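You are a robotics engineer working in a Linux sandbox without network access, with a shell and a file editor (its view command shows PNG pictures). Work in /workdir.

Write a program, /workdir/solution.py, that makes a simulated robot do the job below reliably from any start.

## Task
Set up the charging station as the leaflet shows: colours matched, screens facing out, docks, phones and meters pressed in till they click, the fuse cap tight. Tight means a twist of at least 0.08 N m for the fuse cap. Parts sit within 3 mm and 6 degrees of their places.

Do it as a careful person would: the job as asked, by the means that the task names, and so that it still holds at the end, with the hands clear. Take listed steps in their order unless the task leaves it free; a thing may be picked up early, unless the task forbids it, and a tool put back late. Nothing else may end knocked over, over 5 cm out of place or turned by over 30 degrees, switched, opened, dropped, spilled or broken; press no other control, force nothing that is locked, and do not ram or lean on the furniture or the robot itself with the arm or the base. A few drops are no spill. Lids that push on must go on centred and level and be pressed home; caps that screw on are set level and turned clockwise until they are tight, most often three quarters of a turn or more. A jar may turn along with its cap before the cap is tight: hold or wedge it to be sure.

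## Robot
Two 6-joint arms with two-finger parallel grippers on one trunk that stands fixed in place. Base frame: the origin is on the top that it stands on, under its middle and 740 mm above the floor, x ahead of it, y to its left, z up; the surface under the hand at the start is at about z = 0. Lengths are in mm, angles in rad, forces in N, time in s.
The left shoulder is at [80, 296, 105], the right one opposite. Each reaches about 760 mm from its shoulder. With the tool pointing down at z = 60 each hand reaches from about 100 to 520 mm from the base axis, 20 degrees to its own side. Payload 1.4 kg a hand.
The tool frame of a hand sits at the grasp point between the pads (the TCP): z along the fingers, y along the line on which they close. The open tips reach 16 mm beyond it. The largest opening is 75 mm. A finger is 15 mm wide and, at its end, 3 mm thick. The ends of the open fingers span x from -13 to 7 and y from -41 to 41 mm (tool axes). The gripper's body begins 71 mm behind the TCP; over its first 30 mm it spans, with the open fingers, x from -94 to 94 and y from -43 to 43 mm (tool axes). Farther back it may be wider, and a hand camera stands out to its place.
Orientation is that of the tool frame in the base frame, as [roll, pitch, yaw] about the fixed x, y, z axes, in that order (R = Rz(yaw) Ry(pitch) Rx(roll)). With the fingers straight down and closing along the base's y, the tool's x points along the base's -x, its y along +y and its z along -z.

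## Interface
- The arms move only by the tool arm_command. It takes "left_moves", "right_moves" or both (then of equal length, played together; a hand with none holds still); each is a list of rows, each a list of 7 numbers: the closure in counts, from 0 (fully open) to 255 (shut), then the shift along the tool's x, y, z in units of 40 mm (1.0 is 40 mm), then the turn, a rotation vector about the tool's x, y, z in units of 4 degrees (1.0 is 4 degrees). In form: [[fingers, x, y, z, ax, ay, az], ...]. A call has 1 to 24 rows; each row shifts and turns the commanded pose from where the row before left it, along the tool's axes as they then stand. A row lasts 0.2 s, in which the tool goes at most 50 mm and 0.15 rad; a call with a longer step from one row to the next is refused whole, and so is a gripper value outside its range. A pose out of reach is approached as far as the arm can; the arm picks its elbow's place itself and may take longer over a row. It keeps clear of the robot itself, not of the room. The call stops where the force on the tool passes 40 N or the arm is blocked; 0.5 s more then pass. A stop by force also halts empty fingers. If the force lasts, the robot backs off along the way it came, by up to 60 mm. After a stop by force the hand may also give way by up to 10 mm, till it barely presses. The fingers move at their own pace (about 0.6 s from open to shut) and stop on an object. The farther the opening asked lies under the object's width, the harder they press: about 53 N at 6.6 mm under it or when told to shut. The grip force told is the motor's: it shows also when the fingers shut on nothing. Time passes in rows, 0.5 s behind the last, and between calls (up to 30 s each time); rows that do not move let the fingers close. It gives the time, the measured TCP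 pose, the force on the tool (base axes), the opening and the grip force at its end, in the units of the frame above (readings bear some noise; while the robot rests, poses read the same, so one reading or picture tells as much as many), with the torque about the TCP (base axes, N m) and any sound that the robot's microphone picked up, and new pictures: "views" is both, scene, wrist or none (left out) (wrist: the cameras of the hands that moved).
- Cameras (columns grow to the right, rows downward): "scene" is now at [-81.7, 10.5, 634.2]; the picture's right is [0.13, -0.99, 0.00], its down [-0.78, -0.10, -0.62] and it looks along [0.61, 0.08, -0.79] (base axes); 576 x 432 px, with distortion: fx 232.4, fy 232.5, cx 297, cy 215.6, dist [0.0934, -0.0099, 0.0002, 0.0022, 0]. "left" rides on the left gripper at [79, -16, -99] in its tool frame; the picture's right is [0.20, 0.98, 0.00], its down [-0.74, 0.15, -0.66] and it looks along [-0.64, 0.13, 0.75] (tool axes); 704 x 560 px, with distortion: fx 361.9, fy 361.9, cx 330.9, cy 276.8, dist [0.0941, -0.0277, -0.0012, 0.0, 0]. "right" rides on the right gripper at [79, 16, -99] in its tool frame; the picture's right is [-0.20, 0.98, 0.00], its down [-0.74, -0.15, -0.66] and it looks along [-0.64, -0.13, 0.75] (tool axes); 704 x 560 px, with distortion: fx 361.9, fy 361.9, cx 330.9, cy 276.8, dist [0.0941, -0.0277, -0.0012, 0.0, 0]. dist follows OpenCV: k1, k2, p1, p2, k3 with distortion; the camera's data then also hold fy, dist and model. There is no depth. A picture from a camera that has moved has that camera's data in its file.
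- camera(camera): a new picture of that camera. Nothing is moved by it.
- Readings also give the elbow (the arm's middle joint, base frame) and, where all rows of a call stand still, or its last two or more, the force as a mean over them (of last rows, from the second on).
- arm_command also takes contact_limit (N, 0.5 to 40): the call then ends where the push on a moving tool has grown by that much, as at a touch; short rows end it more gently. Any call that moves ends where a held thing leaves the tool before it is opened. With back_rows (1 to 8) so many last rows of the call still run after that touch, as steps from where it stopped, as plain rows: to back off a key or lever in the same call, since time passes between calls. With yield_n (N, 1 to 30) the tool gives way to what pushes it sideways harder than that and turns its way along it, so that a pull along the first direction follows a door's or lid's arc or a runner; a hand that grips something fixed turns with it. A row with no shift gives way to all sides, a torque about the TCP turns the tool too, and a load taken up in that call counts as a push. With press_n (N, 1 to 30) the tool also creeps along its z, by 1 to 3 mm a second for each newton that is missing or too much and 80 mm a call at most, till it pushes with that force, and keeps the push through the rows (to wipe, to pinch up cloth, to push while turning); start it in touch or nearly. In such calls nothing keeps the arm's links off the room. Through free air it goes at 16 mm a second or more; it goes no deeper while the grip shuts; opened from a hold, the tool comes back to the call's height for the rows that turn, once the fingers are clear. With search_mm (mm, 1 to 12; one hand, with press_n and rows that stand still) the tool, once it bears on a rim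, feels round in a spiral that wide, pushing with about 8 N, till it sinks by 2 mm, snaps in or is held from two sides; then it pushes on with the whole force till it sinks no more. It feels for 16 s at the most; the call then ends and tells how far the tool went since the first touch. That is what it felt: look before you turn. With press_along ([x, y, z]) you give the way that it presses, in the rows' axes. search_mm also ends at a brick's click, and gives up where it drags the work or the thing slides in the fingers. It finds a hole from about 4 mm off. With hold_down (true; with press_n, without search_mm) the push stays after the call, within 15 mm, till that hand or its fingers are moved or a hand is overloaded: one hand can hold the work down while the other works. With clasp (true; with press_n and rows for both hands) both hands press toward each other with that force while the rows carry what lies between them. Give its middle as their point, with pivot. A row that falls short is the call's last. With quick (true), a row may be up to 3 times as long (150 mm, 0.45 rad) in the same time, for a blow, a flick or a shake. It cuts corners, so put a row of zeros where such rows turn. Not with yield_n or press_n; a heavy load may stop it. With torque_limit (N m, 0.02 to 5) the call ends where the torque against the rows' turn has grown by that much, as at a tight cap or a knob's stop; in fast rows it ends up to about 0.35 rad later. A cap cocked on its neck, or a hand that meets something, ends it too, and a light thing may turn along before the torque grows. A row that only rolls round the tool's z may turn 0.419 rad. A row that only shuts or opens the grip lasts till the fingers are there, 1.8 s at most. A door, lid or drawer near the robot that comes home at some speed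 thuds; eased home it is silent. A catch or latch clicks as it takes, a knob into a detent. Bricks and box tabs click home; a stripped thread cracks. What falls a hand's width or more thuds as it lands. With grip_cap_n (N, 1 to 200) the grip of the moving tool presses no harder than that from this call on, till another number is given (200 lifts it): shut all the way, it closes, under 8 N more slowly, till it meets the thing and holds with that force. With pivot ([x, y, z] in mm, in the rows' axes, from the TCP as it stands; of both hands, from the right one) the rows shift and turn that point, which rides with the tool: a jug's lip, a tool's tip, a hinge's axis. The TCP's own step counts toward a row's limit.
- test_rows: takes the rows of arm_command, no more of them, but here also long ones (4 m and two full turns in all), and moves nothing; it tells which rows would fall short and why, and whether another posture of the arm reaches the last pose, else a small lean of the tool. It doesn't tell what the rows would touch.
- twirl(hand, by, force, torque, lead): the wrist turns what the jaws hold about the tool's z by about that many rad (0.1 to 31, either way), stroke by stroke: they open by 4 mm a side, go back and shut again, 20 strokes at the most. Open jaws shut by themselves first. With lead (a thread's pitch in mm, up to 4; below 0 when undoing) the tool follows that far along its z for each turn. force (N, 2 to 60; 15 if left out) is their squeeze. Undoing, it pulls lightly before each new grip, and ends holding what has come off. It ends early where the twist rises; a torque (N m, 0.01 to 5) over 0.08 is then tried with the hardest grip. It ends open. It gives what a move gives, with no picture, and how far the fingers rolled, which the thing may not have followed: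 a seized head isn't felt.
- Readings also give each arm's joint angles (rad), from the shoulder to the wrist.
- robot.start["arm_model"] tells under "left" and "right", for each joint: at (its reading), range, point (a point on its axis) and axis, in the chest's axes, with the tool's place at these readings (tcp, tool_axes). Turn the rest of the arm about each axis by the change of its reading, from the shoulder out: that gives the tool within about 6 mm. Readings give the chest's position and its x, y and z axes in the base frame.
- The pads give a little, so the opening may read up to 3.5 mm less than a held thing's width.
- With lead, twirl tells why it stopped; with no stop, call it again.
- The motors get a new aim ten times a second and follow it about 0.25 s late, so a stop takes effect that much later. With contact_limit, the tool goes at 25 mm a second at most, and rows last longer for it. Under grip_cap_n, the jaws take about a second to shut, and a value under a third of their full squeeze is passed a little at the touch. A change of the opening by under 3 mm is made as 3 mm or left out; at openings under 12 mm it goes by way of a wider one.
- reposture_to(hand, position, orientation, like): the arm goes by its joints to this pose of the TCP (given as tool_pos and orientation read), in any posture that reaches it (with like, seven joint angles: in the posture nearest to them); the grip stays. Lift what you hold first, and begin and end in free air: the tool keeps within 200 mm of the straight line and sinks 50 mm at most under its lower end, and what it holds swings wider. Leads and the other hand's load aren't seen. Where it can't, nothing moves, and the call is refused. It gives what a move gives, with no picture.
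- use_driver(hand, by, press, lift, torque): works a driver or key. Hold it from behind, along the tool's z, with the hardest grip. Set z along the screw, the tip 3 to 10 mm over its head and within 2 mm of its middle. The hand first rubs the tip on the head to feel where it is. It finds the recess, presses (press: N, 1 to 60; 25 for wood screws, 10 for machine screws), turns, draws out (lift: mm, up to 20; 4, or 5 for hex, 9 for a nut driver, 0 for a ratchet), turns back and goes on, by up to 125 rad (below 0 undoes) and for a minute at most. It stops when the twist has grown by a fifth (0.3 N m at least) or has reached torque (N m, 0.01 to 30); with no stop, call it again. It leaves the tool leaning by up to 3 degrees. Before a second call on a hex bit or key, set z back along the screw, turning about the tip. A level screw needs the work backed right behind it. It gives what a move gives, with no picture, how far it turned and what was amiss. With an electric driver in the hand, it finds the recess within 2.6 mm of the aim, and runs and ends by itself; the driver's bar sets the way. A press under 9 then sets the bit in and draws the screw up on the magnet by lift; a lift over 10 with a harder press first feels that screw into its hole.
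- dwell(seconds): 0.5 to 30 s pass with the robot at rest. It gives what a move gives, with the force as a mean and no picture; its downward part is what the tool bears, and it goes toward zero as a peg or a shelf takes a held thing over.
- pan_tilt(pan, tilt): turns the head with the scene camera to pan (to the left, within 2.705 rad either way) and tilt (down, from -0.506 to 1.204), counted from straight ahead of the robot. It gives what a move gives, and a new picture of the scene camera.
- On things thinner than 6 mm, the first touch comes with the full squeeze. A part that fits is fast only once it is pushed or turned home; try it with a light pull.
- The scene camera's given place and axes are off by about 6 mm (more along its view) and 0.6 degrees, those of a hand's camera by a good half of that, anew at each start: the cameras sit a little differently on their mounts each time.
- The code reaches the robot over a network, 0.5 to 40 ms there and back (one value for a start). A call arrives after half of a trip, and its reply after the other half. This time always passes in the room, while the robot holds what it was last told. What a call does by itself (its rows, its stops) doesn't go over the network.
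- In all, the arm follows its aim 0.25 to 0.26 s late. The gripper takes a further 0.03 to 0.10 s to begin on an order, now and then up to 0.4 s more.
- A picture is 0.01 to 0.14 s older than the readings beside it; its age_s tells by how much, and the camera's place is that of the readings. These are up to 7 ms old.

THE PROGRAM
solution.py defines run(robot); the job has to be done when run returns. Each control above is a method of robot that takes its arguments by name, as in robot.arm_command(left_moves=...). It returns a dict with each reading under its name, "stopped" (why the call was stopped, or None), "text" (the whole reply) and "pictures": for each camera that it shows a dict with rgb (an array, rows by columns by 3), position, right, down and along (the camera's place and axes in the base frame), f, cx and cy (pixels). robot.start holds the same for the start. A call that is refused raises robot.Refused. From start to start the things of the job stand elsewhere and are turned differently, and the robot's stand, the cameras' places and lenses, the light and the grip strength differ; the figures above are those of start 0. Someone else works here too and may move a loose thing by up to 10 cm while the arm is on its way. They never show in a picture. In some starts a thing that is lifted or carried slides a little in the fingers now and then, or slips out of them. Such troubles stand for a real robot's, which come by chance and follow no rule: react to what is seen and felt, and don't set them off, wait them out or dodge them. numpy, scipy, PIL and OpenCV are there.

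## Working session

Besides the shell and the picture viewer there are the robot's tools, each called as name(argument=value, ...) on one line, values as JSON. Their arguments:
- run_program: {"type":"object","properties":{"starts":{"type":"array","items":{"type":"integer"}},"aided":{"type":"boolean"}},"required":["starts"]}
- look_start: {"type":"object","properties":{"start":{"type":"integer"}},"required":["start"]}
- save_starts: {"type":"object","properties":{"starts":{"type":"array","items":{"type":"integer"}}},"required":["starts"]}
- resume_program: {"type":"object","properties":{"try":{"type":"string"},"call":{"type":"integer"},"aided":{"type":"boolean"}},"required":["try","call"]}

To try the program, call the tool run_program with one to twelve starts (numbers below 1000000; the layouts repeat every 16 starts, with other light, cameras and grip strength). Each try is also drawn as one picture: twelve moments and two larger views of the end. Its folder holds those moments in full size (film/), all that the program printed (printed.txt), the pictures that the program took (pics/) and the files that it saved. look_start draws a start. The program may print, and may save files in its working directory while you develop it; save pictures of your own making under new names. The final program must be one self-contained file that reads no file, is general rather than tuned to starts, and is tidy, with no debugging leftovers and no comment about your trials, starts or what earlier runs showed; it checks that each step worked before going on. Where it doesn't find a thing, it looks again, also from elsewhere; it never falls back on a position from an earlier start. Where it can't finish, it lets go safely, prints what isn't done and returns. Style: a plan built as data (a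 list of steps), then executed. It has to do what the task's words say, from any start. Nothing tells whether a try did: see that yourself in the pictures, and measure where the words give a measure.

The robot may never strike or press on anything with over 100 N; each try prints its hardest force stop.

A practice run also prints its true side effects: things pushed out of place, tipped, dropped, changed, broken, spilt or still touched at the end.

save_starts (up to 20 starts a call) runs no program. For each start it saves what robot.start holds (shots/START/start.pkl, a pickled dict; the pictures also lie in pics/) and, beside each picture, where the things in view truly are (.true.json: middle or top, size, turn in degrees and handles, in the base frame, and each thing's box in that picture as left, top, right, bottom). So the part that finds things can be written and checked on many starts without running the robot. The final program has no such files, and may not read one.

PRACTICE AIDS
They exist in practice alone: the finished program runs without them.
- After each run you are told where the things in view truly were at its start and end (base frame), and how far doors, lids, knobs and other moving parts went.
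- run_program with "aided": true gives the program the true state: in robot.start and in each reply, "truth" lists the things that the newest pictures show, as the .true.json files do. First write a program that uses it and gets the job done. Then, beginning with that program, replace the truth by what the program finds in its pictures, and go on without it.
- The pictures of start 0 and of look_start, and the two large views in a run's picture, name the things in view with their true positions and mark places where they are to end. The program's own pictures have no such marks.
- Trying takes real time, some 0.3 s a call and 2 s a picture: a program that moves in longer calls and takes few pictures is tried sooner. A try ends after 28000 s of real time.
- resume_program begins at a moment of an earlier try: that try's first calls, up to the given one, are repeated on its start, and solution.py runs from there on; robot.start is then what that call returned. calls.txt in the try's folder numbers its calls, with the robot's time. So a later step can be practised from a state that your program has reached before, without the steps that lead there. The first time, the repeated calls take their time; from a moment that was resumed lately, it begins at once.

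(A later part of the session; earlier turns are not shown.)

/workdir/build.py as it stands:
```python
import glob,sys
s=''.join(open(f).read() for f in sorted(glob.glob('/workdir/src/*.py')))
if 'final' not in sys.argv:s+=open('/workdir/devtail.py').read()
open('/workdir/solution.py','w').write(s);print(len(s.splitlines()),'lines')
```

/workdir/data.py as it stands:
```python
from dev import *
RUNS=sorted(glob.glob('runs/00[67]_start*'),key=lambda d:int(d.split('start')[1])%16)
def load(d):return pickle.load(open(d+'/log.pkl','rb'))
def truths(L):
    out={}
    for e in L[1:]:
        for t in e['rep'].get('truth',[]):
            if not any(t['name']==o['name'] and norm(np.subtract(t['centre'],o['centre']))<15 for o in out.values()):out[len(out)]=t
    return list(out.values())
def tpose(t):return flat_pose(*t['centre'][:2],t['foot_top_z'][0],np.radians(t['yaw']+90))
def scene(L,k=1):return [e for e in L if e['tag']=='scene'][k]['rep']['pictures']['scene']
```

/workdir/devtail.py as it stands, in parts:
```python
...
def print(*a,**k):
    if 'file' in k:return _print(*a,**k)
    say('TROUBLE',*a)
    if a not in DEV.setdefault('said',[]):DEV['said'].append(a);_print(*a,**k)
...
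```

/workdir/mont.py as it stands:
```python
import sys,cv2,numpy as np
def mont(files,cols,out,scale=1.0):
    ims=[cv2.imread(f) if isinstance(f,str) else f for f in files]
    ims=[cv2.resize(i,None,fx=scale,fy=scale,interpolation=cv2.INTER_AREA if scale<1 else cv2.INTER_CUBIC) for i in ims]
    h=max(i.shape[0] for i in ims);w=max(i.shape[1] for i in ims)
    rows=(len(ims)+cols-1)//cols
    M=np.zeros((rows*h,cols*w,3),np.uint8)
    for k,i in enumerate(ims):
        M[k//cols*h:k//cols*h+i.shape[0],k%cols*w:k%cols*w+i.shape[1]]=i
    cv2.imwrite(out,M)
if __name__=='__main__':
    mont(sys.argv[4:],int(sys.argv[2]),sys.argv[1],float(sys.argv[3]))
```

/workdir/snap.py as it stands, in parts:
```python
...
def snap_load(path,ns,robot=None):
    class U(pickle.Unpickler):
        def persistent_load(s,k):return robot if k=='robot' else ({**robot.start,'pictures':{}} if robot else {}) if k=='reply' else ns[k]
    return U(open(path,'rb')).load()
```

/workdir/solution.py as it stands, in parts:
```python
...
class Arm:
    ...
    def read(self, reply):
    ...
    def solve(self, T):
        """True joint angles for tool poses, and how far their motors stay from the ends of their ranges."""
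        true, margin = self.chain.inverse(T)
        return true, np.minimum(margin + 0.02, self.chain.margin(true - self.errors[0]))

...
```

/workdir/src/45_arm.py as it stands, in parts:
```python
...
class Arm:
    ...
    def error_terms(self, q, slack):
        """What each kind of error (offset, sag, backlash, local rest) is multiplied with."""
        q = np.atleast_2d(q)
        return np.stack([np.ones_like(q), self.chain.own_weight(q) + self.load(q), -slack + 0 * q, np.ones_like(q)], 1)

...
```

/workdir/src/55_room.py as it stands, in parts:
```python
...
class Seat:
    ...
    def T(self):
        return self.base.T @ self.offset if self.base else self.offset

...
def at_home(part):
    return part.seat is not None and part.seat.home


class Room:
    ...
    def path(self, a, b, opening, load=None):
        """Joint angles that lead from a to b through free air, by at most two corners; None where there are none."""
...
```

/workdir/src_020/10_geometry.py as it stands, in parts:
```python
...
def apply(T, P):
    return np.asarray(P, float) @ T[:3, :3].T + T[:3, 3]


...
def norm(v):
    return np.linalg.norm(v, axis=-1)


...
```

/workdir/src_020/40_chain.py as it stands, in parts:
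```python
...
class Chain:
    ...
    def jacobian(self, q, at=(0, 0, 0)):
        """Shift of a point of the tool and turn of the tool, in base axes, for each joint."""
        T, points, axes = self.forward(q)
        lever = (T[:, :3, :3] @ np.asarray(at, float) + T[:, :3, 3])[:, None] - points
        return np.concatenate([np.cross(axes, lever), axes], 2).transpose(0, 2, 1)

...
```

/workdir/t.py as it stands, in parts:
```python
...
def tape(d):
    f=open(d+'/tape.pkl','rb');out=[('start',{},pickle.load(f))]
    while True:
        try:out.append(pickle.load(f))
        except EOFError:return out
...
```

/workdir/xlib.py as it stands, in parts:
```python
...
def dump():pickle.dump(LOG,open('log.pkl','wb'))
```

```bash
cd /workdir && cat src/75_job.py src/80_plan.py devtail.py
```

```text
# ---------------------------------------------------------------- handling the parts

AIM = {"meter": -1.1, "rest": -0.4}  # where the foot slips in best, from the middle of the mouth
NUDGES = [(0, 0), (0, 0), (-1.5, 0), (1.5, 0), (0, 1.2), (0, -1.2), (-3, 0), (3, 0)]


def pushes(down):
    return np.outer(down, (0, 0, -1, 0))


def wiggle(down, aside, twist):
    """Pushes that bear down while they circle sideways and twist to and fro."""
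    a = np.arange(10) * np.pi / 4
    circle = np.c_[aside * np.cos(a), aside * np.sin(a), -down + 0 * a, twist * np.sin(1.5 * a)]
    return np.r_[pushes([down / 2, down]), circle, pushes([down / 2])]


class Handler(Worker):
    """Picks parts up and sets them into seats."""

    def goals(self, part, seat):
        """The seat in each of the ways that the part may be turned in it."""
        turns = range(0, 360, 15) if part.kind in ROUND else (0, 180) if part.kind == "rest" else (0,)
        return [seat.turned(np.radians(turn)) for turn in turns]

    def stages(self, part, hops):
        """Seats where a part can be set down for a change of grip."""
        if part.kind in self.slots:
            seats = self.slots[part.kind] + [self.seats[part.kind, bay].loosely() for bay in BAYS if part.kind in HOLES]
            return [turned for seat in seats if not self.occupant(seat) for turned in self.goals(part, seat)]
        room, yaws = self.room(self.arms[0]), (-40, 0, 40, 90, -90, 135, -135, 180)[:3 if hops < 3 else None]
        grid = np.mgrid[-260:-70:30, -330:340:35].reshape(2, -1).T + self.station.T[:2, 3]
        T = np.array([flat_pose(*spot, BENCH_TOP) for spot in grid])
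        space = room.distance(T, np.array([[0, 0, 40, 0.0]]), [part], 200, floor=False)
        T = T[(space > 48) & (abs(grid[:, 0] - self.station.T[0, 3] + 186) > 22)]
        return [Seat(None, spot @ pose(R=rot(Z, yaw))) for spot in T for yaw in np.radians(yaws)]

    def route(self, parts, seat, fewest=1):
        """Which of the parts is best brought into the seat, and by which legs (grip, seat)."""
        rooms = {arm: self.room(arm) for arm in self.arms}
        routers, best = [Router(part, rooms, self.setbacks) for part in parts], (np.inf, [], None)
        for hops in range(fewest, 4):
            for router in routers if best[0] > REGRIP * hops else []:
                stages = self.stages(router.part, hops) if hops > 1 else ()
                best = min(best, (*router.route(self.goals(router.part, seat), stages, hops), router.part), key=lambda way: way[0])
        if not best[1]:
            raise Trouble(f"no grip was found for the {parts[0].name}")
        return best[2], best[1]

    def close_on(self, part, grip):
        """Takes the open hand to a part and shuts it."""
        arm = grip.arm
        way = self.room(arm).with_thing(part, part.T).way_out(part.T @ grip.T, grip.opening, least=-1)
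        if way is None:
            raise Trouble(f"the way to the {part.name} is blocked")
        self.travel(arm, arm.solve(way[-1])[0][0], grip.opening, look=True)
        planned, view = part.T, self.hand_view(arm)
        if not self.recognise(view, part) and view.hidden(apply(part.T, part.corners), self.others(part)).mean() < 0.7:
            self.find(part)
            raise Trouble(f"the {part.name} was not where it had been")
        if norm(gap(planned, part.T) * np.repeat([1, 60], 3)) > 14:
            raise Trouble(f"the {part.name} has moved")
        arm.follow(arm.line(shifted(part.T @ grip.T, 5 * Z)), 0.3, look=True)
        self.see(self.hand_view(arm), part)
        arm.reach(part.T @ grip.T)
        there = norm(apply(part.T @ grip.T, PINCH) - apply(arm.tool, PINCH)) < 5
        arm.set_fingers(0) if there else arm.settle()
        if not there or abs(arm.opening + 1 - grip.width) > 3:
            arm.set_fingers(grip.opening)
            self.unsure.add(part)
            raise Trouble(f"the fingers missed the {part.name}")

    def pick(self, part, grip):
        arm, seat = grip.arm, part.seat
        self.close_on(part, grip)
        in_hand = inv(arm.tool) @ part.T
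        arm.held, arm.width, part.T, part.seat = part, arm.opening, None, None
        arm.in_hand, arm.hold_doubt, arm.clicked = squared(in_hand, apply(grip.T, PINCH), part.kind in ROUND), None, False
        arm.follow(arm.line(shifted(arm.tool, (seat.depth + 10) * Z)), 0.15, look=True)
        self.hand_view(arm)

    def holding(self, arm, seat, height):
        """The tool's pose that holds the part at a height above its place in a seat."""
        return shifted(seat.T, height * Z) @ inv(arm.in_hand)

    def look_at(self, arm, seat):
        """How the held part lies from its place in a seat."""
        view = self.hand_view(arm)
        if seat.base and seat.base is not self.station and not self.see(view, seat.base):
            for other in self.parts_in(seat.base):
                self.see(view, other)
        return gap(seat.T, arm.tool @ arm.in_hand)

    def place(self, arm, seat):
        part = arm.held
        way = self.room(arm).way_out(self.holding(arm, seat, 0), arm.opening, (part, arm.in_hand), seat.depth + 10, least=-1)
        if way is None:
            raise Trouble(f"the way to the seat of the {part.name} is blocked")
        self.travel(arm, arm.solve(way[-1])[0][0], look=True)
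        self.look_at(arm, seat)
        if seat.depth:
            self.enter(arm, seat)
            self.push_home(arm, seat)
        else:
            arm.reach(self.holding(arm, seat, 6))
            arm.lower(seat.T[:3, 3], 4)
        self.release(arm, seat.loosely() if seat.clicks and not arm.clicked else seat)

    def enter(self, arm, seat):
        """Brings the part's foot into the mouth of its seat, feeling round for it if need be."""
        inside = max(seat.mouth - 2.8, 1.8)
        for nudge in NUDGES:
            arm.settle()
            arm.follow(arm.line(self.holding(arm, seat, seat.depth + 15)), 0.2)
            for _ in range(3):
                arm.follow(arm.line(self.holding(arm, seat, seat.depth + 7)), 0.1, look=True)
                miss = self.look_at(arm, seat)
                if norm(miss[:2]) < 4 and norm(miss[3:]) < 0.03 and miss[2] > seat.depth + 2:
                    break
            rim = apply(seat.T, (nudge[0] + AIM.get(arm.held.kind, 0), nudge[1], seat.mouth))
            arm.steer(rim)
            arm.lower(rim, 5, look=True)
            for feel in (wiggle(4, 3, 0.12), wiggle(8, 2.5, 0.3), None):
                miss = self.look_at(arm, seat)
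                if arm.clicked or norm(miss[:2]) < 4.5 and miss[2] < inside:
                    return
                if feel is None or norm(miss[:2]) > 3.5 or miss[2] > seat.mouth - 0.8 and feel[1, 2] < -4:
                    break
                arm.press(arm.angles, feel, look=True)
        raise Trouble(f"the {arm.held.name} did not go into its seat")

    def push_home(self, arm, seat):
        """Pushes the part down as far as it goes: harder and harder until it clicks, if it is to click."""
        arm.follow(arm.line(self.holding(arm, seat, 0)), 0.1)
        home = arm.solve(self.holding(arm, seat, 0))[0][0]
        if seat.drop:
            return
        for force in range(6, 39, 4) if seat.clicks else (4, 8, 12) if seat.home else (3, 5):
            arm.press(home, pushes([force - 2, force]))
            if arm.clicked or (not seat.clicks and gap(seat.T, arm.tool @ arm.in_hand)[2] < 0.5):
                break
        arm.press(home, pushes(np.linspace(force, 2, 2 + force // 5)[1:]), look=True)
        self.look_at(arm, seat)

    def release(self, arm, seat):
        """Lets go of the part, draws the hand back and sees whether the part stands as it should."""
        arm.settle()
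        part, arm.held = arm.held, None
        opening = min(arm.opening + 12, WIDEST)
        arm.set_fingers(opening)
        self.seat(part, seat)
        way = self.room(arm).way_out(arm.tool, opening, least=-30) or [shifted(arm.tool, 30 * Z)]
        arm.follow(arm.line(way[-1]), 0.25, look=True)
        if not self.see(self.hand_view(arm), part) and part.kind != "cap":
            any(self.recognise(view, part) for view in self.views_of(apply(part.T, part.middle), 95, 2))
        if seat.home and not self.sits(part):
            part.seat = seat.loosely()

    def sits(self, part):
        """Whether a part lies well within what is allowed round its seat."""
        miss = gap(shifted(part.seat.T, -part.seat.drop * Z), part.T)
        return part.kind == "cap" or norm(miss[:3]) < 2.2 and norm(miss[3:]) < 0.08

    def set_down(self, arm, seats):
        """Sets the held part into the first of the seats that takes it."""
        for seat in seats:
            try:
                return self.place(arm, seat)
            except Trouble as trouble:
                self.setbacks[arm].append(self.holding(arm, seat, 0))
                if arm.held is None or arm.has_lost() or seat is seats[-1]:
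                    raise
                print(f"{trouble}; trying again")

    def advance(self, parts, seat, fewest=1):
        """Carries one of the parts one leg of its way into a seat, and tells which."""
        for part in parts:
            if part.T is None or part in self.unsure or self.survey.sway(part, self.station) > 3.5:
                self.find(part)
        part, legs = self.route(parts, seat, fewest)
        (grip, goal), origin = legs[0], part.seat
        self.setbacks[grip.arm].append(part.T @ grip.T)
        self.pick(part, grip)
        self.setbacks[grip.arm].pop()
        self.set_down(grip.arm, [goal, origin])
        return part

    def install(self, parts, seat):
        """Brings one of the parts into its home, by way of other places if need be."""
        if seat.base in self.docks.values() and not at_home(seat.base):
            raise Trouble(f"the {seat.base.name} is not in its place")
        name, parts = parts[0].name, [part for part in parts if not at_home(part) and part not in self.missing]
        for _ in range(5 * bool(parts)):
            parts = [self.advance(parts, seat)]
            if at_home(parts[0]):
                return
        raise Trouble(f"no {name} got into its seat")


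def squared(in_hand, point, round_part):
    """A part's pose in the hand once the shut fingers have centred it and turned it flat against them."""
    R = in_hand[:3, :3]
    across = unit(Y - R[:, 2] * R[1, 2]) if round_part else max([*R.T, *-R.T], key=lambda axis: axis[1])
    R = Rotation.from_rotvec(np.cross(across, Y)).as_matrix() @ R
    return pose(apply(in_hand, point) * (1, 0, 1) - R @ point, R)

# ---------------------------------------------------------------- the job

CAP_OPENING, CAP_SQUEEZE, CAP_TWIST = 40, 30, 0.15


class Job(Handler):
    """The steps of the job."""

    def around_cap(self, tilt, headings, sink=0.0):
        """Tool poses that pinch the cap on its neck."""
        centre = apply(self.seats["cap"].T, HANDLING["cap"][0][0]) - sink * Z
        return np.array([pose(centre, tool_axes(heading, tilt)) @ pose(-PINCH) for heading in headings])

    def sweep(self):
        """The arm, tilt and headings of the best clockwise stroke round the cap."""
        headings, strokes = np.arange(150, -151, -10), []
        for arm, tilt in itertools.product(self.arms, (8, 16, 24, 32)):
            q, margin = arm.solve(self.around_cap(tilt, headings))
            fine = (margin > 0.08) & (self.room(arm).clearance(q, CAP_OPENING, without=[self.cap, self.fuse]) > 1)
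            for first, count in itertools.product(range(len(headings)), range(3, 16)):
                part = slice(first, first + count)
                if first + count <= len(headings) and fine[part].all() and abs(np.diff(q[part], axis=0)).max() < 0.45:
                    cost = tilt / 15 + abs(headings[part].mean()) / 40 + 3 * np.exp(-margin[part].min() / 0.12) - 4 * np.log(count)
                    strokes.append((cost, arm, tilt, headings[part]))
        if not strokes:
            raise Trouble("no hand can turn the cap")
        return min(strokes, key=lambda stroke: stroke[0])[1:]

    def stroke(self, arm, tilt, headings, pace):
        """Turns the cap from the first of the headings on. Gives how many degrees it went, and whether it held."""
        arm.settle()
        arm.reach(self.around_cap(tilt, headings[:1])[0], 3)
        arm.set_fingers(0, grip_cap_n=CAP_SQUEEZE)
        start, gripped = arm.tool, abs(arm.opening + 1 - HANDLING["cap"][2]) < 3
        held = gripped and arm.follow(arm.solve(self.around_cap(tilt, headings, 3.5))[0], pace, torque_limit=CAP_TWIST)
        turned = np.degrees(-yaw_of(arm.tool @ inv(start)))
        arm.set_fingers(CAP_OPENING, grip_cap_n=200)
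        if not gripped:
            raise Trouble("the fingers missed the fuse cap")
        back = [heading for heading in headings if heading > headings[0] - turned][::-1] or headings[:1]
        arm.follow(arm.solve(self.around_cap(tilt, back, -4))[0], look=True)
        self.hand_view(arm)
        return turned, bool(held)

    def tighten(self):
        """Turns the cap clockwise, stroke by stroke, until it holds against two strokes running."""
        if not at_home(self.cap):
            raise Trouble("the fuse cap is not on the holder")
        arm, tilt, headings = self.sweep()
        start = self.around_cap(tilt, headings[:1], -4)[0]
        way = self.room(arm).way_out(start, CAP_OPENING, least=-1) or [shifted(start, 40 * Z)]
        self.travel(arm, arm.solve(way[-1])[0][0], CAP_OPENING, look=True)
        self.hand_view(arm)
        arm.follow(arm.line(start), 0.3, look=True)
        self.hand_view(arm)
        total, held = 0.0, False
        while total < 6 * 360:
            before, (turned, held) = held, self.stroke(arm, tilt, headings, 0.25 if held else 0.8)
            total += max(turned, 20)
            if before and held and turned < 20:
                return
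        raise Trouble("the fuse cap did not get tight")

    def fetch(self, bay):
        """Brings a dock forward if it lies behind the station, where the back rests would bar the way to it."""
        dock = self.docks[bay]
        if dock.T is not None:
            x, y, _ = apply(inv(self.station.T), dock.T[:3, 3])
            if x > 60 and -230 < y < 200:
                self.advance([dock], self.seats["dock", bay], fewest=2)

    def recover(self):
        """Opens a hand that has lost its part or cannot put it anywhere."""
        for arm in self.arms:
            if arm.held:
                part, place, arm.held = arm.held, arm.tool @ arm.in_hand, None
                arm.set_fingers(min(arm.width + 12, WIDEST))
                self.lost(part, place)

    def lost(self, part, place):
        if part.kind not in ("dock", "cap"):
            self.missing.add(part)

    def plan(self):
        """The steps in the leaflet's order, as (what, action, arguments)."""
        def far_first(kind):
            rack = self.racks[kind]
            return sorted(BAYS, key=lambda bay: 0 if rack.T is None else -norm(self.seats[kind, bay].T[:3, 3] - rack.T[:3, 3]))

        front_first = sorted(BAYS, key=lambda bay: self.phones[bay].seat.offset[0, 3])
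        steps = [(f"aiming the {arm.side} hand", self.calibrate, (arm,)) for arm in self.arms]
        steps += [("the fuse", self.install, ([self.fuse], self.seats["fuse"])),
                  ("the fuse cap", self.install, ([self.cap], self.seats["cap"])),
                  ("tightening the fuse cap", self.tighten, ())]
        steps += [(f"fetching the {bay} dock", self.fetch, (bay,)) for bay in BAYS]
        steps += [(f"the {bay} bay's back rest", self.install, (self.rests, self.seats["rest", bay])) for bay in far_first("rest")]
        steps += [(f"the {bay} dock", self.install, ([self.docks[bay]], self.seats["dock", bay])) for bay in BAYS]
        steps += [(f"the {bay} phone", self.install, ([self.phones[bay]], self.seats["phone", bay])) for bay in front_first]
        steps += [(f"the {bay} bay's meter", self.install, (self.meters, self.seats["meter", bay])) for bay in far_first("meter")]
        return steps + [(f"clearing the {arm.side} hand", self.park, (arm,)) for arm in self.arms]

    def attempt(self, what, action, arguments):
        """Takes a step, and takes it again where something went wrong. Says whether it was done."""
        for _ in range(4):
            try:
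                action(*arguments)
                return True
            except Trouble as trouble:
                print(f"{what}: {trouble}")
                if isinstance(trouble, Missing):
                    self.missing.add(trouble.part)
                self.recover()
        return False


def run(robot):
    job = Job(robot)
    job.survey_bench()
    undone = [step[0] for step in job.plan() if not job.attempt(*step)]
    print("not done: " + ", ".join(undone) if undone else "done")

# ---- dev only
import pickle,os,sys,time,traceback
np.set_printoptions(precision=2,suppress=True,linewidth=200)
_src=open('/workdir/dev.py').read();exec(_src[_src.index('def show'):_src.index('from mont')])
DEV=dict(clock=0,n=0,job=None,log=None,pic=0,last=None,img=True)
def say(*a):
    print('%6.1f #%d'%(DEV['clock'],DEV['n']),*a,file=DEV['log'],flush=True)
class Tap:
    def __init__(s,r):
        s.r=r;s.start=r.start;s.Refused=r.Refused;s.f=open('tape.pkl','wb') if not isinstance(r,Replay) else None
        if s.f:pickle.dump(r.start,s.f)
    def __getattr__(s,name):
        def call(**k):
            rep=getattr(s.r,name)(**k);DEV['n']+=1;DEV['clock']=rep.get('clock',DEV['clock']);DEV['last']=rep
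            if s.f:
                r2=dict(rep);r2['pictures']={c:{**p,'rgb':cv2.imencode('.png',np.asarray(p['rgb']),[16,1])[1]} for c,p in (rep.get('pictures') or {}).items()};pickle.dump((name,k,r2),s.f);s.f.flush()
            extra=[l for l in rep.get('text','').splitlines() if not l.startswith(('left','right','clock','chest','head','stops so far'))]
            if (extra or rep.get('stopped')) and name!='camera':say('   TEXT',name,rep.get('stopped'),extra)
            return rep
        return call
class Replay:
    class Refused(Exception):pass
    def __init__(s,d):s.f=open(d+'/tape.pkl','rb');s.start=pickle.load(s.f)
    def __getattr__(s,name):
        def call(**k):
            n,k0,rep=pickle.load(s.f);assert n==name,(n,name)
            for p in rep['pictures'].values():p['rgb']=cv2.imdecode(p['rgb'],1)
            return rep
        return call
exec(open('/workdir/snap.py').read())
def snapshot(j):
    if DEV['img']:os.makedirs('snap',exist_ok=True);snap_dump(j,'snap/%d.pkl'%DEV['n'])
def resume(d,n,live):
    j=snap_load('/workdir/runs/%s/snap/%d.pkl'%(d,n),globals(),live);say('RESUMED')
    for a in j.arms:a.read(a.reply)
    return j
_print=print
def print(*a,**k):
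    if 'file' in k:return _print(*a,**k)
    say('TROUBLE',*a)
    if a not in DEV.setdefault('said',[]):DEV['said'].append(a);_print(*a,**k)
def before(cls,name,fn):
    old=getattr(cls,name)
    def new(self,*a,**k):fn(self,*a,**k);return old(self,*a,**k)
    setattr(cls,name,new)
before(Job,'attempt',lambda j,what,*a:(say('STEP',what),snapshot(j)))
before(Job,'recover',lambda j:snapshot(j))
before(Handler,'route',lambda j,*a:snapshot(j))
before(Handler,'place',lambda j,*a:snapshot(j))
def _lost(j,part,place):
    say('LOST',part.name,place[:3,3]);_print('LOST',part.name,place[:3,3].round(),'#%d'%DEV['n'])
    j.robot.dwell(seconds=1);j.robot.camera(camera='scene')
before(Job,'lost',_lost)
def wrap_method(cls,name,after):
    old=getattr(cls,name)
    def new(self,*a,**k):
        r=old(self,*a,**k);after(self,r,*a,**k);return r
    setattr(cls,name,new)
FITS=[]
def _acc(b,r,v,t,f):
    FITS.append((v,f))
    if f.count>=6:say('   fit',t.name,'ok' if r else 'NO',f.count,'%.2f'%f.support,gap(f.guess,f.T)*np.repeat([1,57.3],3))
wrap_method(Bench,'accept',_acc)
_F=Fit.__init__
def _fi(s,*a,**k):_F(s,*a,**k);DEV['fits']=DEV.get('fits',[])[-1:]+[s]
Fit.__init__=_fi
def _held(b,r,v):
    f=DEV['fits'][-1] if DEV['fits'][-1].shape is not DEV['fits'][-2].shape or DEV['fits'][-1].view is not DEV['fits'][-2].view or DEV['fits'][-1].support>max(.7,DEV['fits'][-2].support+.08) else DEV['fits'][-2];FITS.append((v,f));say('   held',r,f.count,'%.2f'%f.support,gap(f.guess,f.T)*np.repeat([1,57.3],3))
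wrap_method(Bench,'see_held',_held)
def flush_pics():
    if FITS and DEV['img']:
        v=FITS[0][0];os.makedirs('dbg',exist_ok=True);cv2.imwrite('dbg/%04d.jpg'%v.n,show(v,[f for _,f in FITS],flip=v.arm is not None),[1,92])
    FITS.clear()
_V=Survey.view
def _view(s,p,arm=None):
    flush_pics();v=_V(s,p,arm);v.n=DEV['n'];return v
Survey.view=_view
wrap_method(Handler,'look_at',lambda j,r,a,s:say('  miss',r*np.repeat([1,57.3],3),'depth',s.depth,'F',a.force))
def _rt(j,r,ps,s,*a):p=r[0];say('ROUTE',p.name,p.T[:3,3],'%.0f'%np.degrees(yaw_of(p.T)),[(g.arm.side,'t%.0f z%.0f w%.0f'%(np.degrees(np.arccos(-g.T[2,2])),apply(g.T,PINCH)[2],g.width),s.T[:2,3]) for g,s in r[1]])
wrap_method(Handler,'route',_rt)
def _fol(a,r,path,pace=1,**k):
    want=np.reshape(path,(-1,6))[-1];T=a.chain.forward(want)[0][0];pt=a.in_hand[:3,3] if a.held else PINCH
    say('    move',a.side[0],pace,'err',apply(a.tool,pt)-apply(T,pt),'dq',((a.angles-want)*1000).round(),'lag',((a.aim-a.q)*1000).round(),r or '')
wrap_method(Arm,'follow',_fol)
wrap_method(Arm,'press',lambda a,r,g,f,**k:say('    wiggle' if len(f)>11 else '    press',-f[:,2].min(),apply(a.tool,a.foot)-apply(a.chain.forward(g)[0][0],a.foot),'F',a.force,r or ''))
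wrap_method(Arm,'sight',lambda a,r,p:say('      sight',(r*1000)[[1,3,4]].round(),apply(a.tool,a.foot)-p))
wrap_method(Arm,'lower',lambda a,r,p,b,**k:say('    lower',apply(a.tool,a.foot)-p,'F',a.force))
wrap_method(Arm,'set_fingers',lambda a,r,o,**k:say('    fingers',o,a.opening,a.reply[a.side+'_grip_force']))
wrap_method(Job,'stroke',lambda j,r,a,*x:say('STROKE',r,a.reply[a.side+'_moment']))
_run=run
def run(robot):
    DEV['log']=open('log.txt','w');t0=time.process_time();robot=Tap(robot)
    try:
        if os.path.exists('/workdir/exp.py'):
            open('exp.py','w').write(open('/workdir/exp.py').read());exec(open('/workdir/exp.py').read(),globals());experiment(robot,int(os.getcwd().split('start')[-1]))
        else:_run(robot)
    except Exception:
        say(traceback.format_exc());print(traceback.format_exc()[-400:])
    flush_pics();print('clock %.0f calls %d cpu %.0f'%(DEV['clock'],DEV['n'],time.process_time()-t0))
```

```bash
cd /workdir && cat plantest.py | head -60; cat g1.py; cat snap.py; cat t.py
```

```text
from data import *
LAY=pickle.load(open('layouts.pkl','rb'))
def world(d):
    L=load(d)
    class R:start=L[0]['rep']
    b=Job(R);lay=LAY[d];z=np.zeros((6,6))
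    b.survey.put(b.station,flat_pose(*lay['S'][:3,3]),z);b.survey.put(b.leaflet,lay['leaflet'],z)
    for k in RACKS:b.put(b.racks[k],lay[k],z)
    for ph,f in zip(b.phones.values(),(1,3,0,2)):b.seat(ph,Seat(b.racks['phone'],pose(RACKS['phone'][1][f]),24,SLOT_PLAY['phone']))
    for c in BAYS:b.put(b.docks[c],lay[c],z)
    b.put(b.cap,lay['dark'],z)
    for a in b.arms:a.q=a.parked
    return b
def desc(part,T,g):
    W=T@g.T;return '%s%.0f'%(g.arm.side[0],np.degrees(np.arccos(-W[2,2])))
if __name__=='__main__':
  for k in map(int,sys.argv[1:]):
    d=RUNS[k];b=world(d);t0=time.time();print('==',k,b.station.T[:2,3].round())
    ff=lambda k:sorted(BAYS,key=lambda c:-norm(b.seats[k,c].T[:3,3]-b.racks[k].T[:3,3]))
    steps=[([b.fuse],b.seats['fuse']),([b.cap],b.seats['cap'])]+[(b.rests,b.seats['rest',c]) for c in ff('rest')]+[([b.docks[c]],b.seats['dock',c]) for c in BAYS]+[([b.phones[c]],b.seats['phone',c]) for c in ('green','red','blue','yellow')]+[(b.meters,b.seats['meter',c]) for c in ff('meter')]
    o=[]
    for parts,seat in steps:
        if parts is b.rests and not b.occupant(b.seats['rest',ff('rest')[0]]):
            for c,dk in b.docks.items():
                x,y,_=apply(inv(b.station.T),dk.T[:3,3])
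                if x>60 and -230<y<200:
                    _,legs=b.route([dk],b.seats['dock',c],2);o.append('fetch '+desc(dk,dk.T,legs[0][0]));b.seat(dk,legs[0][1])
        t1=time.time();parts=[p for p in parts if p.seat.base is not b.station];part=parts[0]
        try:
            part,legs=b.route(parts,seat);T=part.T;txt=[]
            for g,s in legs:txt.append(desc(part,T,g));T=s.T
        except Trouble as e:txt=['NONE']
        b.seat(part,seat);o.append(part.kind[:2]+str(parts.index(part))*(len(parts)>1)+':'+'+'.join(txt)+('(%.0fs)'%(time.time()-t1) if time.time()-t1>3 else ''))
    print(' '.join(o),'%.0f s'%(time.time()-t0),flush=True)
from dev import *
from snap import *
from t import tape
def pic(tp,n,side):
    p=dict(tp[n][2]['pictures'][side]);p['rgb']=cv2.imdecode(p['rgb'],1);return p
if __name__=='__main__':
  tp=tape('runs/022_start40')
  e=snap_load('runs/022_start40/snap/609.pkl',globals());print(e.arms[1].errors[0],e.arms[0].errors[0],e.station.T[:3,3])
  for n in (11,13,15,17,19):
    j=snap_load('runs/022_start40/snap/7.pkl',globals());a=j.arms[1];a.read(tp[n][2]);v=j.survey.view(pic(tp,n,'right'),a)
    b=e.arms[1];b.read(tp[n][2]);true=inv(b.tool@b.mount)@e.station.T;d=gap(j.station.T,v.T@true);C=j.survey.doubt(v,j.station)
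    print(n,d*np.repeat([1,57.3],3),np.sqrt(np.diag(C))*np.repeat([1,57.3],3),'mahal %.1f'%np.sqrt(d@np.linalg.solve(C+spread(1,.3),d)),[gap(v.T@true,T)[[0,1,5]].round(2) for T in spot_sketch(v,station_sketch(),STATION_TOP,(-8,0,8),j.station.T[:3,3])])
import pickle
_MY=('Job','Bench','Worker','Handler','Arm','Chain','Survey','Thing','Seat','Shape','Solid','Grip')
def snap_dump(job,path):
    class P(pickle.Pickler):
        def persistent_id(s,o):
            if isinstance(o,type) and o.__name__ in _MY:return o.__name__
            if o is job.robot:return 'robot'
            if type(o) is dict and 'pictures' in o:return 'reply'
    with open(path,'wb') as f:P(f).dump(job)
def snap_load(path,ns,robot=None):
    class U(pickle.Unpickler):
        def persistent_load(s,k):return robot if k=='robot' else ({**robot.start,'pictures':{}} if robot else {}) if k=='reply' else ns[k]
    return U(open(path,'rb')).load()
from dev import *
from snap import *
import pickle
def tape(d):
    f=open(d+'/tape.pkl','rb');out=[('start',{},pickle.load(f))]
    while True:
        try:out.append(pickle.load(f))
        except EOFError:return out
if __name__=='__main__':
  tp=tape('runs/020_start37')
  j=snap_load('runs/020_start37/snap/40.pkl',globals());a=j.arms[1]
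  for n in (36,37,38,44,45,52,53):
    a.read(tp[n][2]);T=a.tool
    print(n,'F',a.force,tp[n][2]['right_moment'],'clear %.1f'%j.room(a).clearance(a.angles,33,without=[j.cap])[0],[round(float(j.room(a).distance(T[None],b,[j.cap])[0]),1) for b in hand_balls('right',33)])
    if n in(36,37):
      for r in j.rests:print('   ',apply(inv(T)@r.T,[(0,-25,85),(0,25,85)]).round().tolist())
```

```bash
cd /workdir && python build.py && (python plantest.py 0 1 2 3 4 5 6 7 > /tmp/p1.txt 2>&1 &) ; python plantest.py 8 9 10 11 12 13 14 > /tmp/p2.txt 2>&1; sleep 5; cat /tmp/p1.txt /tmp/p2.txt | cut -c1-330; python g1.py
```

```text
2157 lines
== 0 [409.  42.]
fu:r20 ca:r20 re0:r60 re0:r44 re0:r32 re:r28 do:r32+l36 do:l32+r36(4s) do:l32 do:l32 ph:l32 ph:l28 ph:l48 ph:l32 me0:l36 me0:l36 me1:r36 me:r36 11 s
== 1 [409.  -8.]
fu:r20 ca:r16 re0:r48 re0:r36 re0:r28 re:r28 do:l32 do:l32 do:l36+r32 do:r32 ph:l40 ph:l28 ph:l56 ph:l32 me0:r40 me0:r36 me1:r32 me:r32 8 s
== 2 [358.  92.]
fu:r16 ca:r16 re0:r28+l28 re0:r44 re0:r32 re:r28 do:r28+l32 do:l32 do:r32 do:l44 ph:l28 ph:l24 ph:l32 ph:l32 me1:l24 me1:r40 me1:r36 me:l24+r36 10 s
== 3 [408.  92.]
fu:r20 ca:r20 fetch l20 re0:r28+l32 re0:r52 re0:r36 re:r28 do:r28+l32 do:l32+l32 do:l32 do:l32+r32 ph:l32 ph:l28 ph:l36 ph:l28 me0:l36 me0:l36 me1:r36 me:r36 15 s
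== 4 [415. 141.]
fu:r20 ca:r20 re1:l52 re1:l60 re0:r36+l32 re:r36 do:l32 do:l40+l32 do:l24+l32(4s) do:r28+l32 ph:l28 ph:l24 ph:l32 ph:l28 me0:l36 me0:l36 me0:l36 me:r36 14 s
== 5 [409.  43.]
fu:r20 ca:r12 re0:r32+l32 re0:r44 re0:r32 re:r28 do:l32+l32 do:r40 do:l32 do:r32 ph:l32 ph:l28 ph:l48 ph:l32 me0:l36 me0:l36 me0:r36 me:r36 8 s
== 6 [408.  93.]
fu:r20 ca:r20 re0:r28+l32 re0:r52 re0:r36 re:r28 do:l32 do:r32+l32(4s) do:l32+r36 do:l32+r32 ph:l32 ph:l28 ph:l36 ph:l28 me0:l36 me0:l36 me0:l36 me:r36 13 s
== 8 [358.  93.]
fu:r20 ca:r28 re0:r28+l28 re0:r44 re0:r32 re:r28 do:r32+l32 do:l32 do:l28+r32 do:l32+r32 ph:l28 ph:l24 ph:l32 ph:l28 me0:l32 me0:r40 me0:r36 me:r32 11 s
== 9 [407.  -7.]
fu:r20 ca:r16 re1:r48 re0:r36 re0:r28 re:r28 do:l24+l32(3s) do:r36 do:l40 do:l44 ph:l36 ph:l28 ph:l56 ph:l32 me0:r40 me0:r36 me1:r32 me:r28 9 s
== 10 [410.  -7.]
fu:r20 ca:r16 re0:r48 re0:r36 re0:r28 re:r32 do:l32 do:r24+l32(5s) do:r28+r32 do:l32+r32 ph:l36 ph:l28 ph:l56 ph:l32 me0:r40 me2:r36 me1:r32 me:r32 15 s
== 11 [409.  92.]
fu:r20 ca:r20 re0:r28+l32 re0:r52 re0:r36 re:r32 do:r36+l32 do:l32+l32(4s) do:l32 do:l32 ph:l32 ph:l28 ph:l36 ph:l32 me0:l36 me0:l36 me0:r36 me:r36 11 s
== 12 [409.  94.]
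fu:r20 ca:r20 fetch r20 re0:r28+l32 re0:r52 re0:r36 re:r32 do:l28+l32 do:l24+l32 do:l44 do:r36 ph:l32 ph:l24 ph:l36 ph:l28 me0:l36 me0:l36 me0:l36 me:r36 13 s
== 13 [411.  -7.]
fu:r20 ca:r16 re2:r48 re0:r36 re0:r28 re:r28 do:l32 do:l32+l32(4s) do:r32 do:r32 ph:l40 ph:l28 ph:l56 ph:l32 me0:l36 me0:r36 me0:r32 me:r32 11 s
== 14 [409. 193.]
fu:l24 ca:l20 re0:r40+l28 re0:r40+l28 re0:r56 re:r40 do:l32 do:l20+l32 do:l32+l32(4s) do:l32 ph:l28 ph:l28 ph:l32 ph:l32 me0:l32 me0:l32 me0:l36 me:l36 12 s
[ 0.04 -0.01 -0.01 -0.09  0.03  0.04] [-0.03  0.01 -0.01  0.    0.02  0.06] [366.82 101.42  36.06]
11 [-13.45 -38.63 -27.34  -6.47   5.35   2.61] [13.34 11.46 11.    2.6   2.24  4.2 ] mahal 4.3 [array([-21.77,  -6.72,   0.1 ]), array([-18.54, -35.78,   0.1 ])]
13 [-18.24 -35.63 -32.38  -5.86   5.58   2.82] [13.05 11.26 11.4   2.43  2.27  4.21] mahal 4.6 [array([-20.59, -21.8 ,   0.05]), array([-23.62,  -2.58,   0.07])]
15 [-22.44 -29.49 -29.42  -4.61   5.96   2.85] [12.89 10.86 11.43  2.2   2.5   4.21] mahal 4.7 [array([-11.13, -20.21,   0.03])]
17 [-23.97 -22.67 -21.04  -3.22   6.2    2.68] [12.8  10.9  11.44  2.21  2.63  4.2 ] mahal 4.8 []
19 [ -7.52 -36.79 -52.64  -7.91   4.01   2.65] [11.75 11.04 14.58  3.12  2.33  3.43] mahal 5.0 []
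```

```bash
cd /workdir && ls runs | tr '\n' ' ' | cut -c1-1500; cat > /tmp/er.py <<'E'
import sys;sys.path.insert(0,'/workdir')
from dev import *
from snap import *
import glob,os
seen={}
for d in sorted(glob.glob('runs/02[0-2]_start*')+glob.glob('runs/01[89]_start*')):
    s=sorted(glob.glob(d+'/snap/*.pkl'),key=lambda p:int(os.path.basename(p)[:-4]))
    if not s or int(os.path.basename(s[-1])[:-4])<200:continue
    try:j=snap_load(s[-1],globals())
    except Exception as e:print(d,e);continue
    seen[int(d.split('start')[1])]=j
E=[]
for k,j in sorted(seen.items()):
    o=[]
    for a in j.arms:
        q=a.chain.home;J=a.chain.jacobian(q)[0];e=(a.error_terms(q,0.)[0]*a.errors)[:2].sum(0)
        o.append('%s tip %s turn %.1f'%((a.errors[0]*1000).round().astype(int),(J[:3]@e).round().astype(int),np.degrees(norm(J[3:]@e))));E.append(np.r_[a.errors[0]*1000,a.errors[1]*1000,J[:3]@e])
    print(k,' | '.join(o))
E=np.array(E);print(E.mean(0).round(1));print(E.std(0).round(1));print(np.corrcoef(E[:,:6].T).round(2))
E
python /tmp/er.py
```

```text
002_start14 003_start0 004_start0 004_start2 004_start5 005_start0 006_start0 006_start1 006_start2 006_start3 006_start4 006_start5 006_start6 006_start7 007_start24 007_start25 007_start26 007_start27 007_start28 007_start29 007_start30 008_start0 008_start1 008_start2 008_start5 009_start1 009_start2 009_start5 010_start1 010_start2 011_start1 011_start2 012_start1 012_start2 013_start5 014_start5 015_start1 015_start2 016_start5 017_start0 017_start1 017_start2 017_start7 018_start7 019_start0 019_start1 019_start10 019_start5 019_start6 019_start9 020_start32 020_start37 020_start41 021_start37 022_start33 022_start34 022_start35 022_start36 022_start38 022_start39 022_start40 022_start42 022_start43 022_start44 022_start45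 022_start46 023_start42 024_start42 
1 [-2 13 -4 19 45 -1] tip [-4  8 -2] turn 3.1 | [ 32 -14 -17 -29  29  -8] tip [ 7  6 -1] turn 3.4
5 [  6 -11 -15 -18  15  25] tip [ 2  0 -1] turn 1.6 | [-10 -11  -6  13   5  70] tip [-5 -1  0] turn 4.7
32 [ 34  -6 -18 -72   2  -1] tip [ 17 -15  -1] turn 5.1 | [ -41   -4   -9  -10  -42 -140] tip [  2 -13  -2] turn 6.2
33 [  2  14 -10  17  43  -5] tip [-2  7 -1] turn 2.8 | [ 27  -7  -7 -29  28  -7] tip [ 7  4 -2] turn 3.0
34 [-18   4  -7  25   8 -19] tip [-6  8 -3] turn 2.2 | [ 34  -3  -3 -38  24 -27] tip [ 9  6 -3] turn 4.3
35 [-15  18  -5  50  23  67] tip [-10   8  -3] turn 6.2 | [ 35  -3  -1  -5  42 -18] tip [ 1  4 -2] turn 3.9
36 [  7  -1 -13 -70 -48 -30] tip [19 -9 -3] turn 5.4 | [-21 -22 -10 -30  17  56] tip [ 5 -8  0] turn 4.8
37 [  8 -10  -9  -5  18  34] tip [-1 -1  0] turn 1.8 | [ -8 -14 -14  11   2  65] tip [-5  0  0] turn 4.3
38 [ -7   7  -7  19   4 -11] tip [-3  4 -2] turn 1.7 | [ 20  -5  -7 -12  19 -39] tip [ 3  2 -2] turn 3.6
39 [-19  -1  -9  -3   9  14] tip [ 1  7 -2] turn 2.0 | [ 19  -4 -11 -48   1  15] tip [13  7 -3] turn 2.7
40 [-26   8 -14   1  21  56] tip [ 1 10 -1] turn 4.8 | [ 38 -10  -5 -87  27  44] tip [21 11 -4] turn 5.3
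41 [  7  -3 -10  18 -11   4] tip [-6 -3 -1] turn 1.7 | [ -5   1 -10  43  14 -10] tip [-11  -4  -1] turn 3.1
42 [ -6  -4  -9 -27  -8  15] tip [ 7  0 -2] turn 1.9 | [ -3   2 -18 -21   2  10] tip [ 6 -1 -2] turn 1.4
43 [ 24  -4  -2 -67   1  60] tip [ 16 -11  -4] turn 4.2 | [-14 -10  -9 -17  28 -48] tip [  4 -11  -1] turn 2.7
44 [-32  -2  -6  60  -1 -25] tip [-14  15   0] turn 4.1 | [ 15  -8  -8 -11 -37   0] tip [ 0 11 -2] turn 2.3
45 [ 10   2 -29 -41  35 -52] tip [12  2 -1] turn 4.8 | [  9  -4 -26 -48  18  35] tip [12  2 -3] turn 3.3
46 [-23 -10  -8 -13 -22  -6] tip [-1  3 -1] turn 1.8 | [ 24  -9 -15 -47  24 -11] tip [13  4 -2] turn 3.8
[  3.   -3.2 -10.3 -13.9   9.8   3.3   0.    0.8   1.9   2.3   5.5   5.    3.3   1.5  -1.6]
[20.8  8.3  6.  34.6 22.1 41.4  0.   0.4  1.3  2.9  4.3  0.   8.5  7.3  1.1]
[[ 1.   -0.19 -0.05 -0.6   0.32  0.09]
 [-0.19  1.    0.09  0.42  0.19 -0.08]
 [-0.05  0.09  1.    0.31 -0.03  0.05]
 [-0.6   0.42  0.31  1.    0.09 -0.  ]
 [ 0.32  0.19 -0.03  0.09  1.    0.22]
 [ 0.09 -0.08  0.05 -0.    0.22  1.  ]]
```

```bash
cd /workdir && cat > /tmp/er2.py <<'E'
import sys;sys.path.insert(0,'/workdir')
from dev import *
from snap import *
from t import tape
import glob,os
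for d in sorted(glob.glob('runs/022_start*')):
    s=sorted(glob.glob(d+'/snap/*.pkl'),key=lambda p:int(os.path.basename(p)[:-4]))
    j=snap_load(s[-1],globals());tp=tape(d);last={}
    for n,(_,_,r) in enumerate(tp):
        for t in r.get('truth') or []:last[t['name']]=t
    if d.endswith('33'):print(list(last));print(last[list(last)[0]])
    o=[]
    for k,t in last.items():
        if 'dock' in k:
            p=np.array(t.get('middle') or t.get('top'))
            dk=min([x for x in j.docks.values() if x.T is not None],key=lambda x:norm(x.T[:2,3]-p[:2]))
            if at_home(dk):o.append((apply(dk.T,dk.middle)-p).round(1))
    tips=[(a.chain.jacobian(a.chain.home)[0][:3]@(a.error_terms(a.chain.home,0.)[0]*a.errors)[:2].sum(0)).round() for a in j.arms]
    print(d[-2:],np.mean(o,0).round(1),tips,j.head[:3].round(1))
E
python /tmp/er2.py
```

```text
['back rest', 'red dock', 'red phone', 'plug-in meter', 'yellow dock', 'yellow phone', 'green dock', 'green phone', 'blue dock', 'blue phone', 'fuse', 'fuse cap']
{'name': 'back rest', 'centre': [461.0, -124.0, 59.0], 'size': [50.0, 4.0, 85.0], 'yaw': -90.0, 'tilt': 3, 'foot_top_z': [16.0, 101.0]}Traceback (most recent call last):
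  File "/tmp/er2.py", line 16, in <module>
    dk=min([x for x in j.docks.values() if x.T is not None],key=lambda x:norm(x.T[:2,3]-p[:2]))
  File "/tmp/er2.py", line 16, in <lambda>
    dk=min([x for x in j.docks.values() if x.T is not None],key=lambda x:norm(x.T[:2,3]-p[:2]))
                                                                                        ~^^^^
IndexError: too many indices for array: array is 0-dimensional, but 1 were indexed
```

```bash
cd /workdir && sed -i "s/t.get('middle') or t.get('top')/t['centre']/; /endswith('33')/d" /tmp/er2.py && python /tmp/er2.py
```

```text
Traceback (most recent call last):
  File "/tmp/er2.py", line 18, in <module>
    print(d[-2:],np.mean(o,0).round(1),tips,j.head[:3].round(1))
                                            ^^^^^^
AttributeError: 'Job' object has no attribute 'head'
```

```bash
cd /workdir && sed -i "s/j.head\[/j.survey.head[/" /tmp/er2.py && python /tmp/er2.py
```

```text
33 [ 1.3  4.8 -0.3] [array([-2.,  7., -1.]), array([ 7.,  4., -2.])] [-2.3 -0.5 -2.8]
34 [-1.7  7.4 -1. ] [array([-6.,  8., -3.]), array([ 9.,  6., -3.])] [ 8.1 -3.5  0. ]
35 [-7.8  5.5 -0.8] [array([-10.,   8.,  -3.]), array([ 1.,  4., -2.])] [  3.3   1.5 -13. ]
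36 [16.8 -9.9 -0.7] [array([19., -9., -3.]), array([ 5., -8., -0.])] [  7.5 -13.8   0.4]
38 [-3.   2.9 -1. ] [array([-3.,  4., -2.]), array([ 3.,  2., -2.])] [  4.3  -3.4 -15.7]
39 [ 3.2  8.3 -1.1] [array([ 1.,  7., -2.]), array([13.,  7., -3.])] [-1.7 -7.  -4.9]
40 [ 8.1  9.4 -0.3] [array([ 1., 10., -1.]), array([21., 11., -4.])] [  6.9 -11.3   6.9]
42 [ 7.6 -1.  -0.5] [array([ 7.,  0., -2.]), array([ 6., -1., -2.])] [ 4.9 -8.1  5.6]
43 [ 12.  -12.1  -0.6] [array([ 16., -11.,  -4.]), array([  4., -11.,  -1.])] [ 2.6 -2.7 12.5]
44 [-9.  11.9  0.1] [array([-14.,  15.,   0.]), array([ 0., 11., -2.])] [ 2.6  1.6 -8.4]
45 [11.6  3.4 -0.6] [array([12.,  2., -1.]), array([12.,  2., -3.])] [ 0.7 -7.   5. ]
46 [4.8 5.4 0.1] [array([-1.,  3., -1.]), array([13.,  4., -2.])] [  5.6 -11.8   7.9]
```

```bash
cd /workdir; sed -n 1,12p ba2.py | cut -c1-220
```

```text
from ba1 import *
def station(P):
    m=[]
    for k in range(4):
        y=117-78*k
        m+=frame_marks((0,y,0),(P['lh'],0,0),(0,P['lw'],0),COL[k]);y+=P['oy']
        for a in'psu':m+=frame_marks((P[a+'x'],y,-P['lz']),(P[a+'h'],0,0),(0,P[a+'w'],0),'dark',P[a+'c'])
    at=(P['hx'],P['hy'])
    return Shape([drum(P['fr'],(0,P['fh']),'dark',at),drum(P['nr'],(P['fh'],P['nh']),'dark',at)],m)
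P.update(pc=1.,sc=1.,uc=1.,hy=-180,hx=30.5,nh=11)
V=getviews();R=pickle.load(open('ba1.pkl','rb'));sh=station(P)
F=[Fit(v,sh,T,spread(10,5),search=False) for v,(T,s) in zip(V,R) if s>.7];F=[f for f in F if f.count>350]
```

```bash
cd /workdir && ls runs/022_start40 && cat rp.py | head -30; sed -n 1,12p dev.py | cut -c1-200
```

```text
calls.txt
dbg
film
film.png
log.txt
pics
printed.txt
snap
solution.py
tape.pkl
"""offline replay of a run with its own source; returns the namespace and all (view, thing, fit)"""
import pickle,os,sys
def replay(d,exp=None,upto=10**9,keep=lambda t:True):
    g={};src=open(d+'/solution.py').read();exec(src,g);g['DEV']['log']=open('/dev/null','w');g['DEV']['img']=False
    out=[];B=g['Bench'];old=B.accept
    def acc(b,v,t,f):
        g['JOB']=b
        if keep(t):out.append((g['DEV']['n'],v,t,f,b.station.T.copy() if b.station.T is not None else None,t.seat))
        if g['DEV']['n']>upto:raise EOFError
        return old(b,v,t,f)
    B.accept=acc
    r=g['Tap'](g['Replay'](d))
    e=exp or (d+'/exp.py' if os.path.exists(d+'/exp.py') else None)
    try:
        if e:exec(open(e).read(),g);g['experiment'](r,int(d.split('start')[-1]))
        else:g['_run'](r)
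    except (EOFError,g['Trouble']):pass
    return g,out
import pickle,glob,time,sys,os
for _f in sorted(glob.glob('/workdir/src/*.py')): exec(compile(open(_f).read(),_f,'exec'))
np.set_printoptions(precision=2,suppress=True,linewidth=200)
def show(view,fits=(),crop=None,scale=1,flip=True,pts=(),pad=30,size=None):
    im=(255*np.clip(view.image/1.25,0,1)**.7).astype(np.uint8)[...,::-1]
    if crop is True:
        uv=np.concatenate([f.edges.uv for f in fits if f.count>=6]+[p for p in pts]);lo=np.maximum(uv.min(0)-pad,0).astype(int);hi=np.minimum(uv.max(0)+pad,view.size).astype(int);crop=(*lo,*hi)
    x0,y0,x1,y1=crop or (0,0,*view.size)
    if size:scale=min(size[0]/(x1-x0),size[1]/(y1-y0))
    im=cv2.resize(np.ascontiguousarray(im[y0:y1,x0:x1]),None,fx=scale,fy=scale,interpolation=cv2.INTER_CUBIC)
    def dots(uv,col):
        for u in np.rint((uv-(x0,y0)+.5)*scale-.5).astype(int):
```

```bash
cd /workdir && cat > coll.py <<'E'
import pickle,os,sys
import numpy as np
def collect(d):
    g={};exec(open(d+'/solution.py').read(),g);g['DEV']['log']=open('/dev/null','w');g['DEV']['img']=False;g['_print']=lambda *a,**k:None
    out=[];S=g['Survey'];old=S.learn
    def learn(s,v,t,f):
        if v.arm and t.kind in('station','rack'):
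            w=np.linalg.solve(np.eye(6)+f.info@t.roughness,f.info)
            out.append(dict(n=g['DEV']['n'],side=v.arm.side,q=v.q.copy(),terms=v.terms.copy(),mount=v.arm.mount.copy(),name=t.name,seen=g['inv'](v.T)@f.T,w=w,T=t.T.copy(),held=v.arm.held is not None))
        return old(s,v,t,f)
    S.learn=learn
    r=g['Tap'](g['Replay'](d))
    try:g['_run'](r)
    except Exception as e:print(d,repr(e)[:100])
    st={k:v for k,v in r.start.items() if k!='pictures'}
    pickle.dump((st,out),open('/tmp/m_%s.pkl'%d[-2:],'wb'));print(d,len(out),g['DEV']['n'])
for k in sys.argv[1:]:collect('runs/022_start'+k)
E
(timeout 550 python coll.py 40 36 44 > /tmp/c1.txt 2>&1 &); timeout 550 python coll.py 35 43 46 2>&1 | tail -5; sleep 20; tail -5 /tmp/c1.txt
```

```text
runs/022_start35 183 716
runs/022_start43 175 602
runs/022_start46 173 607
```

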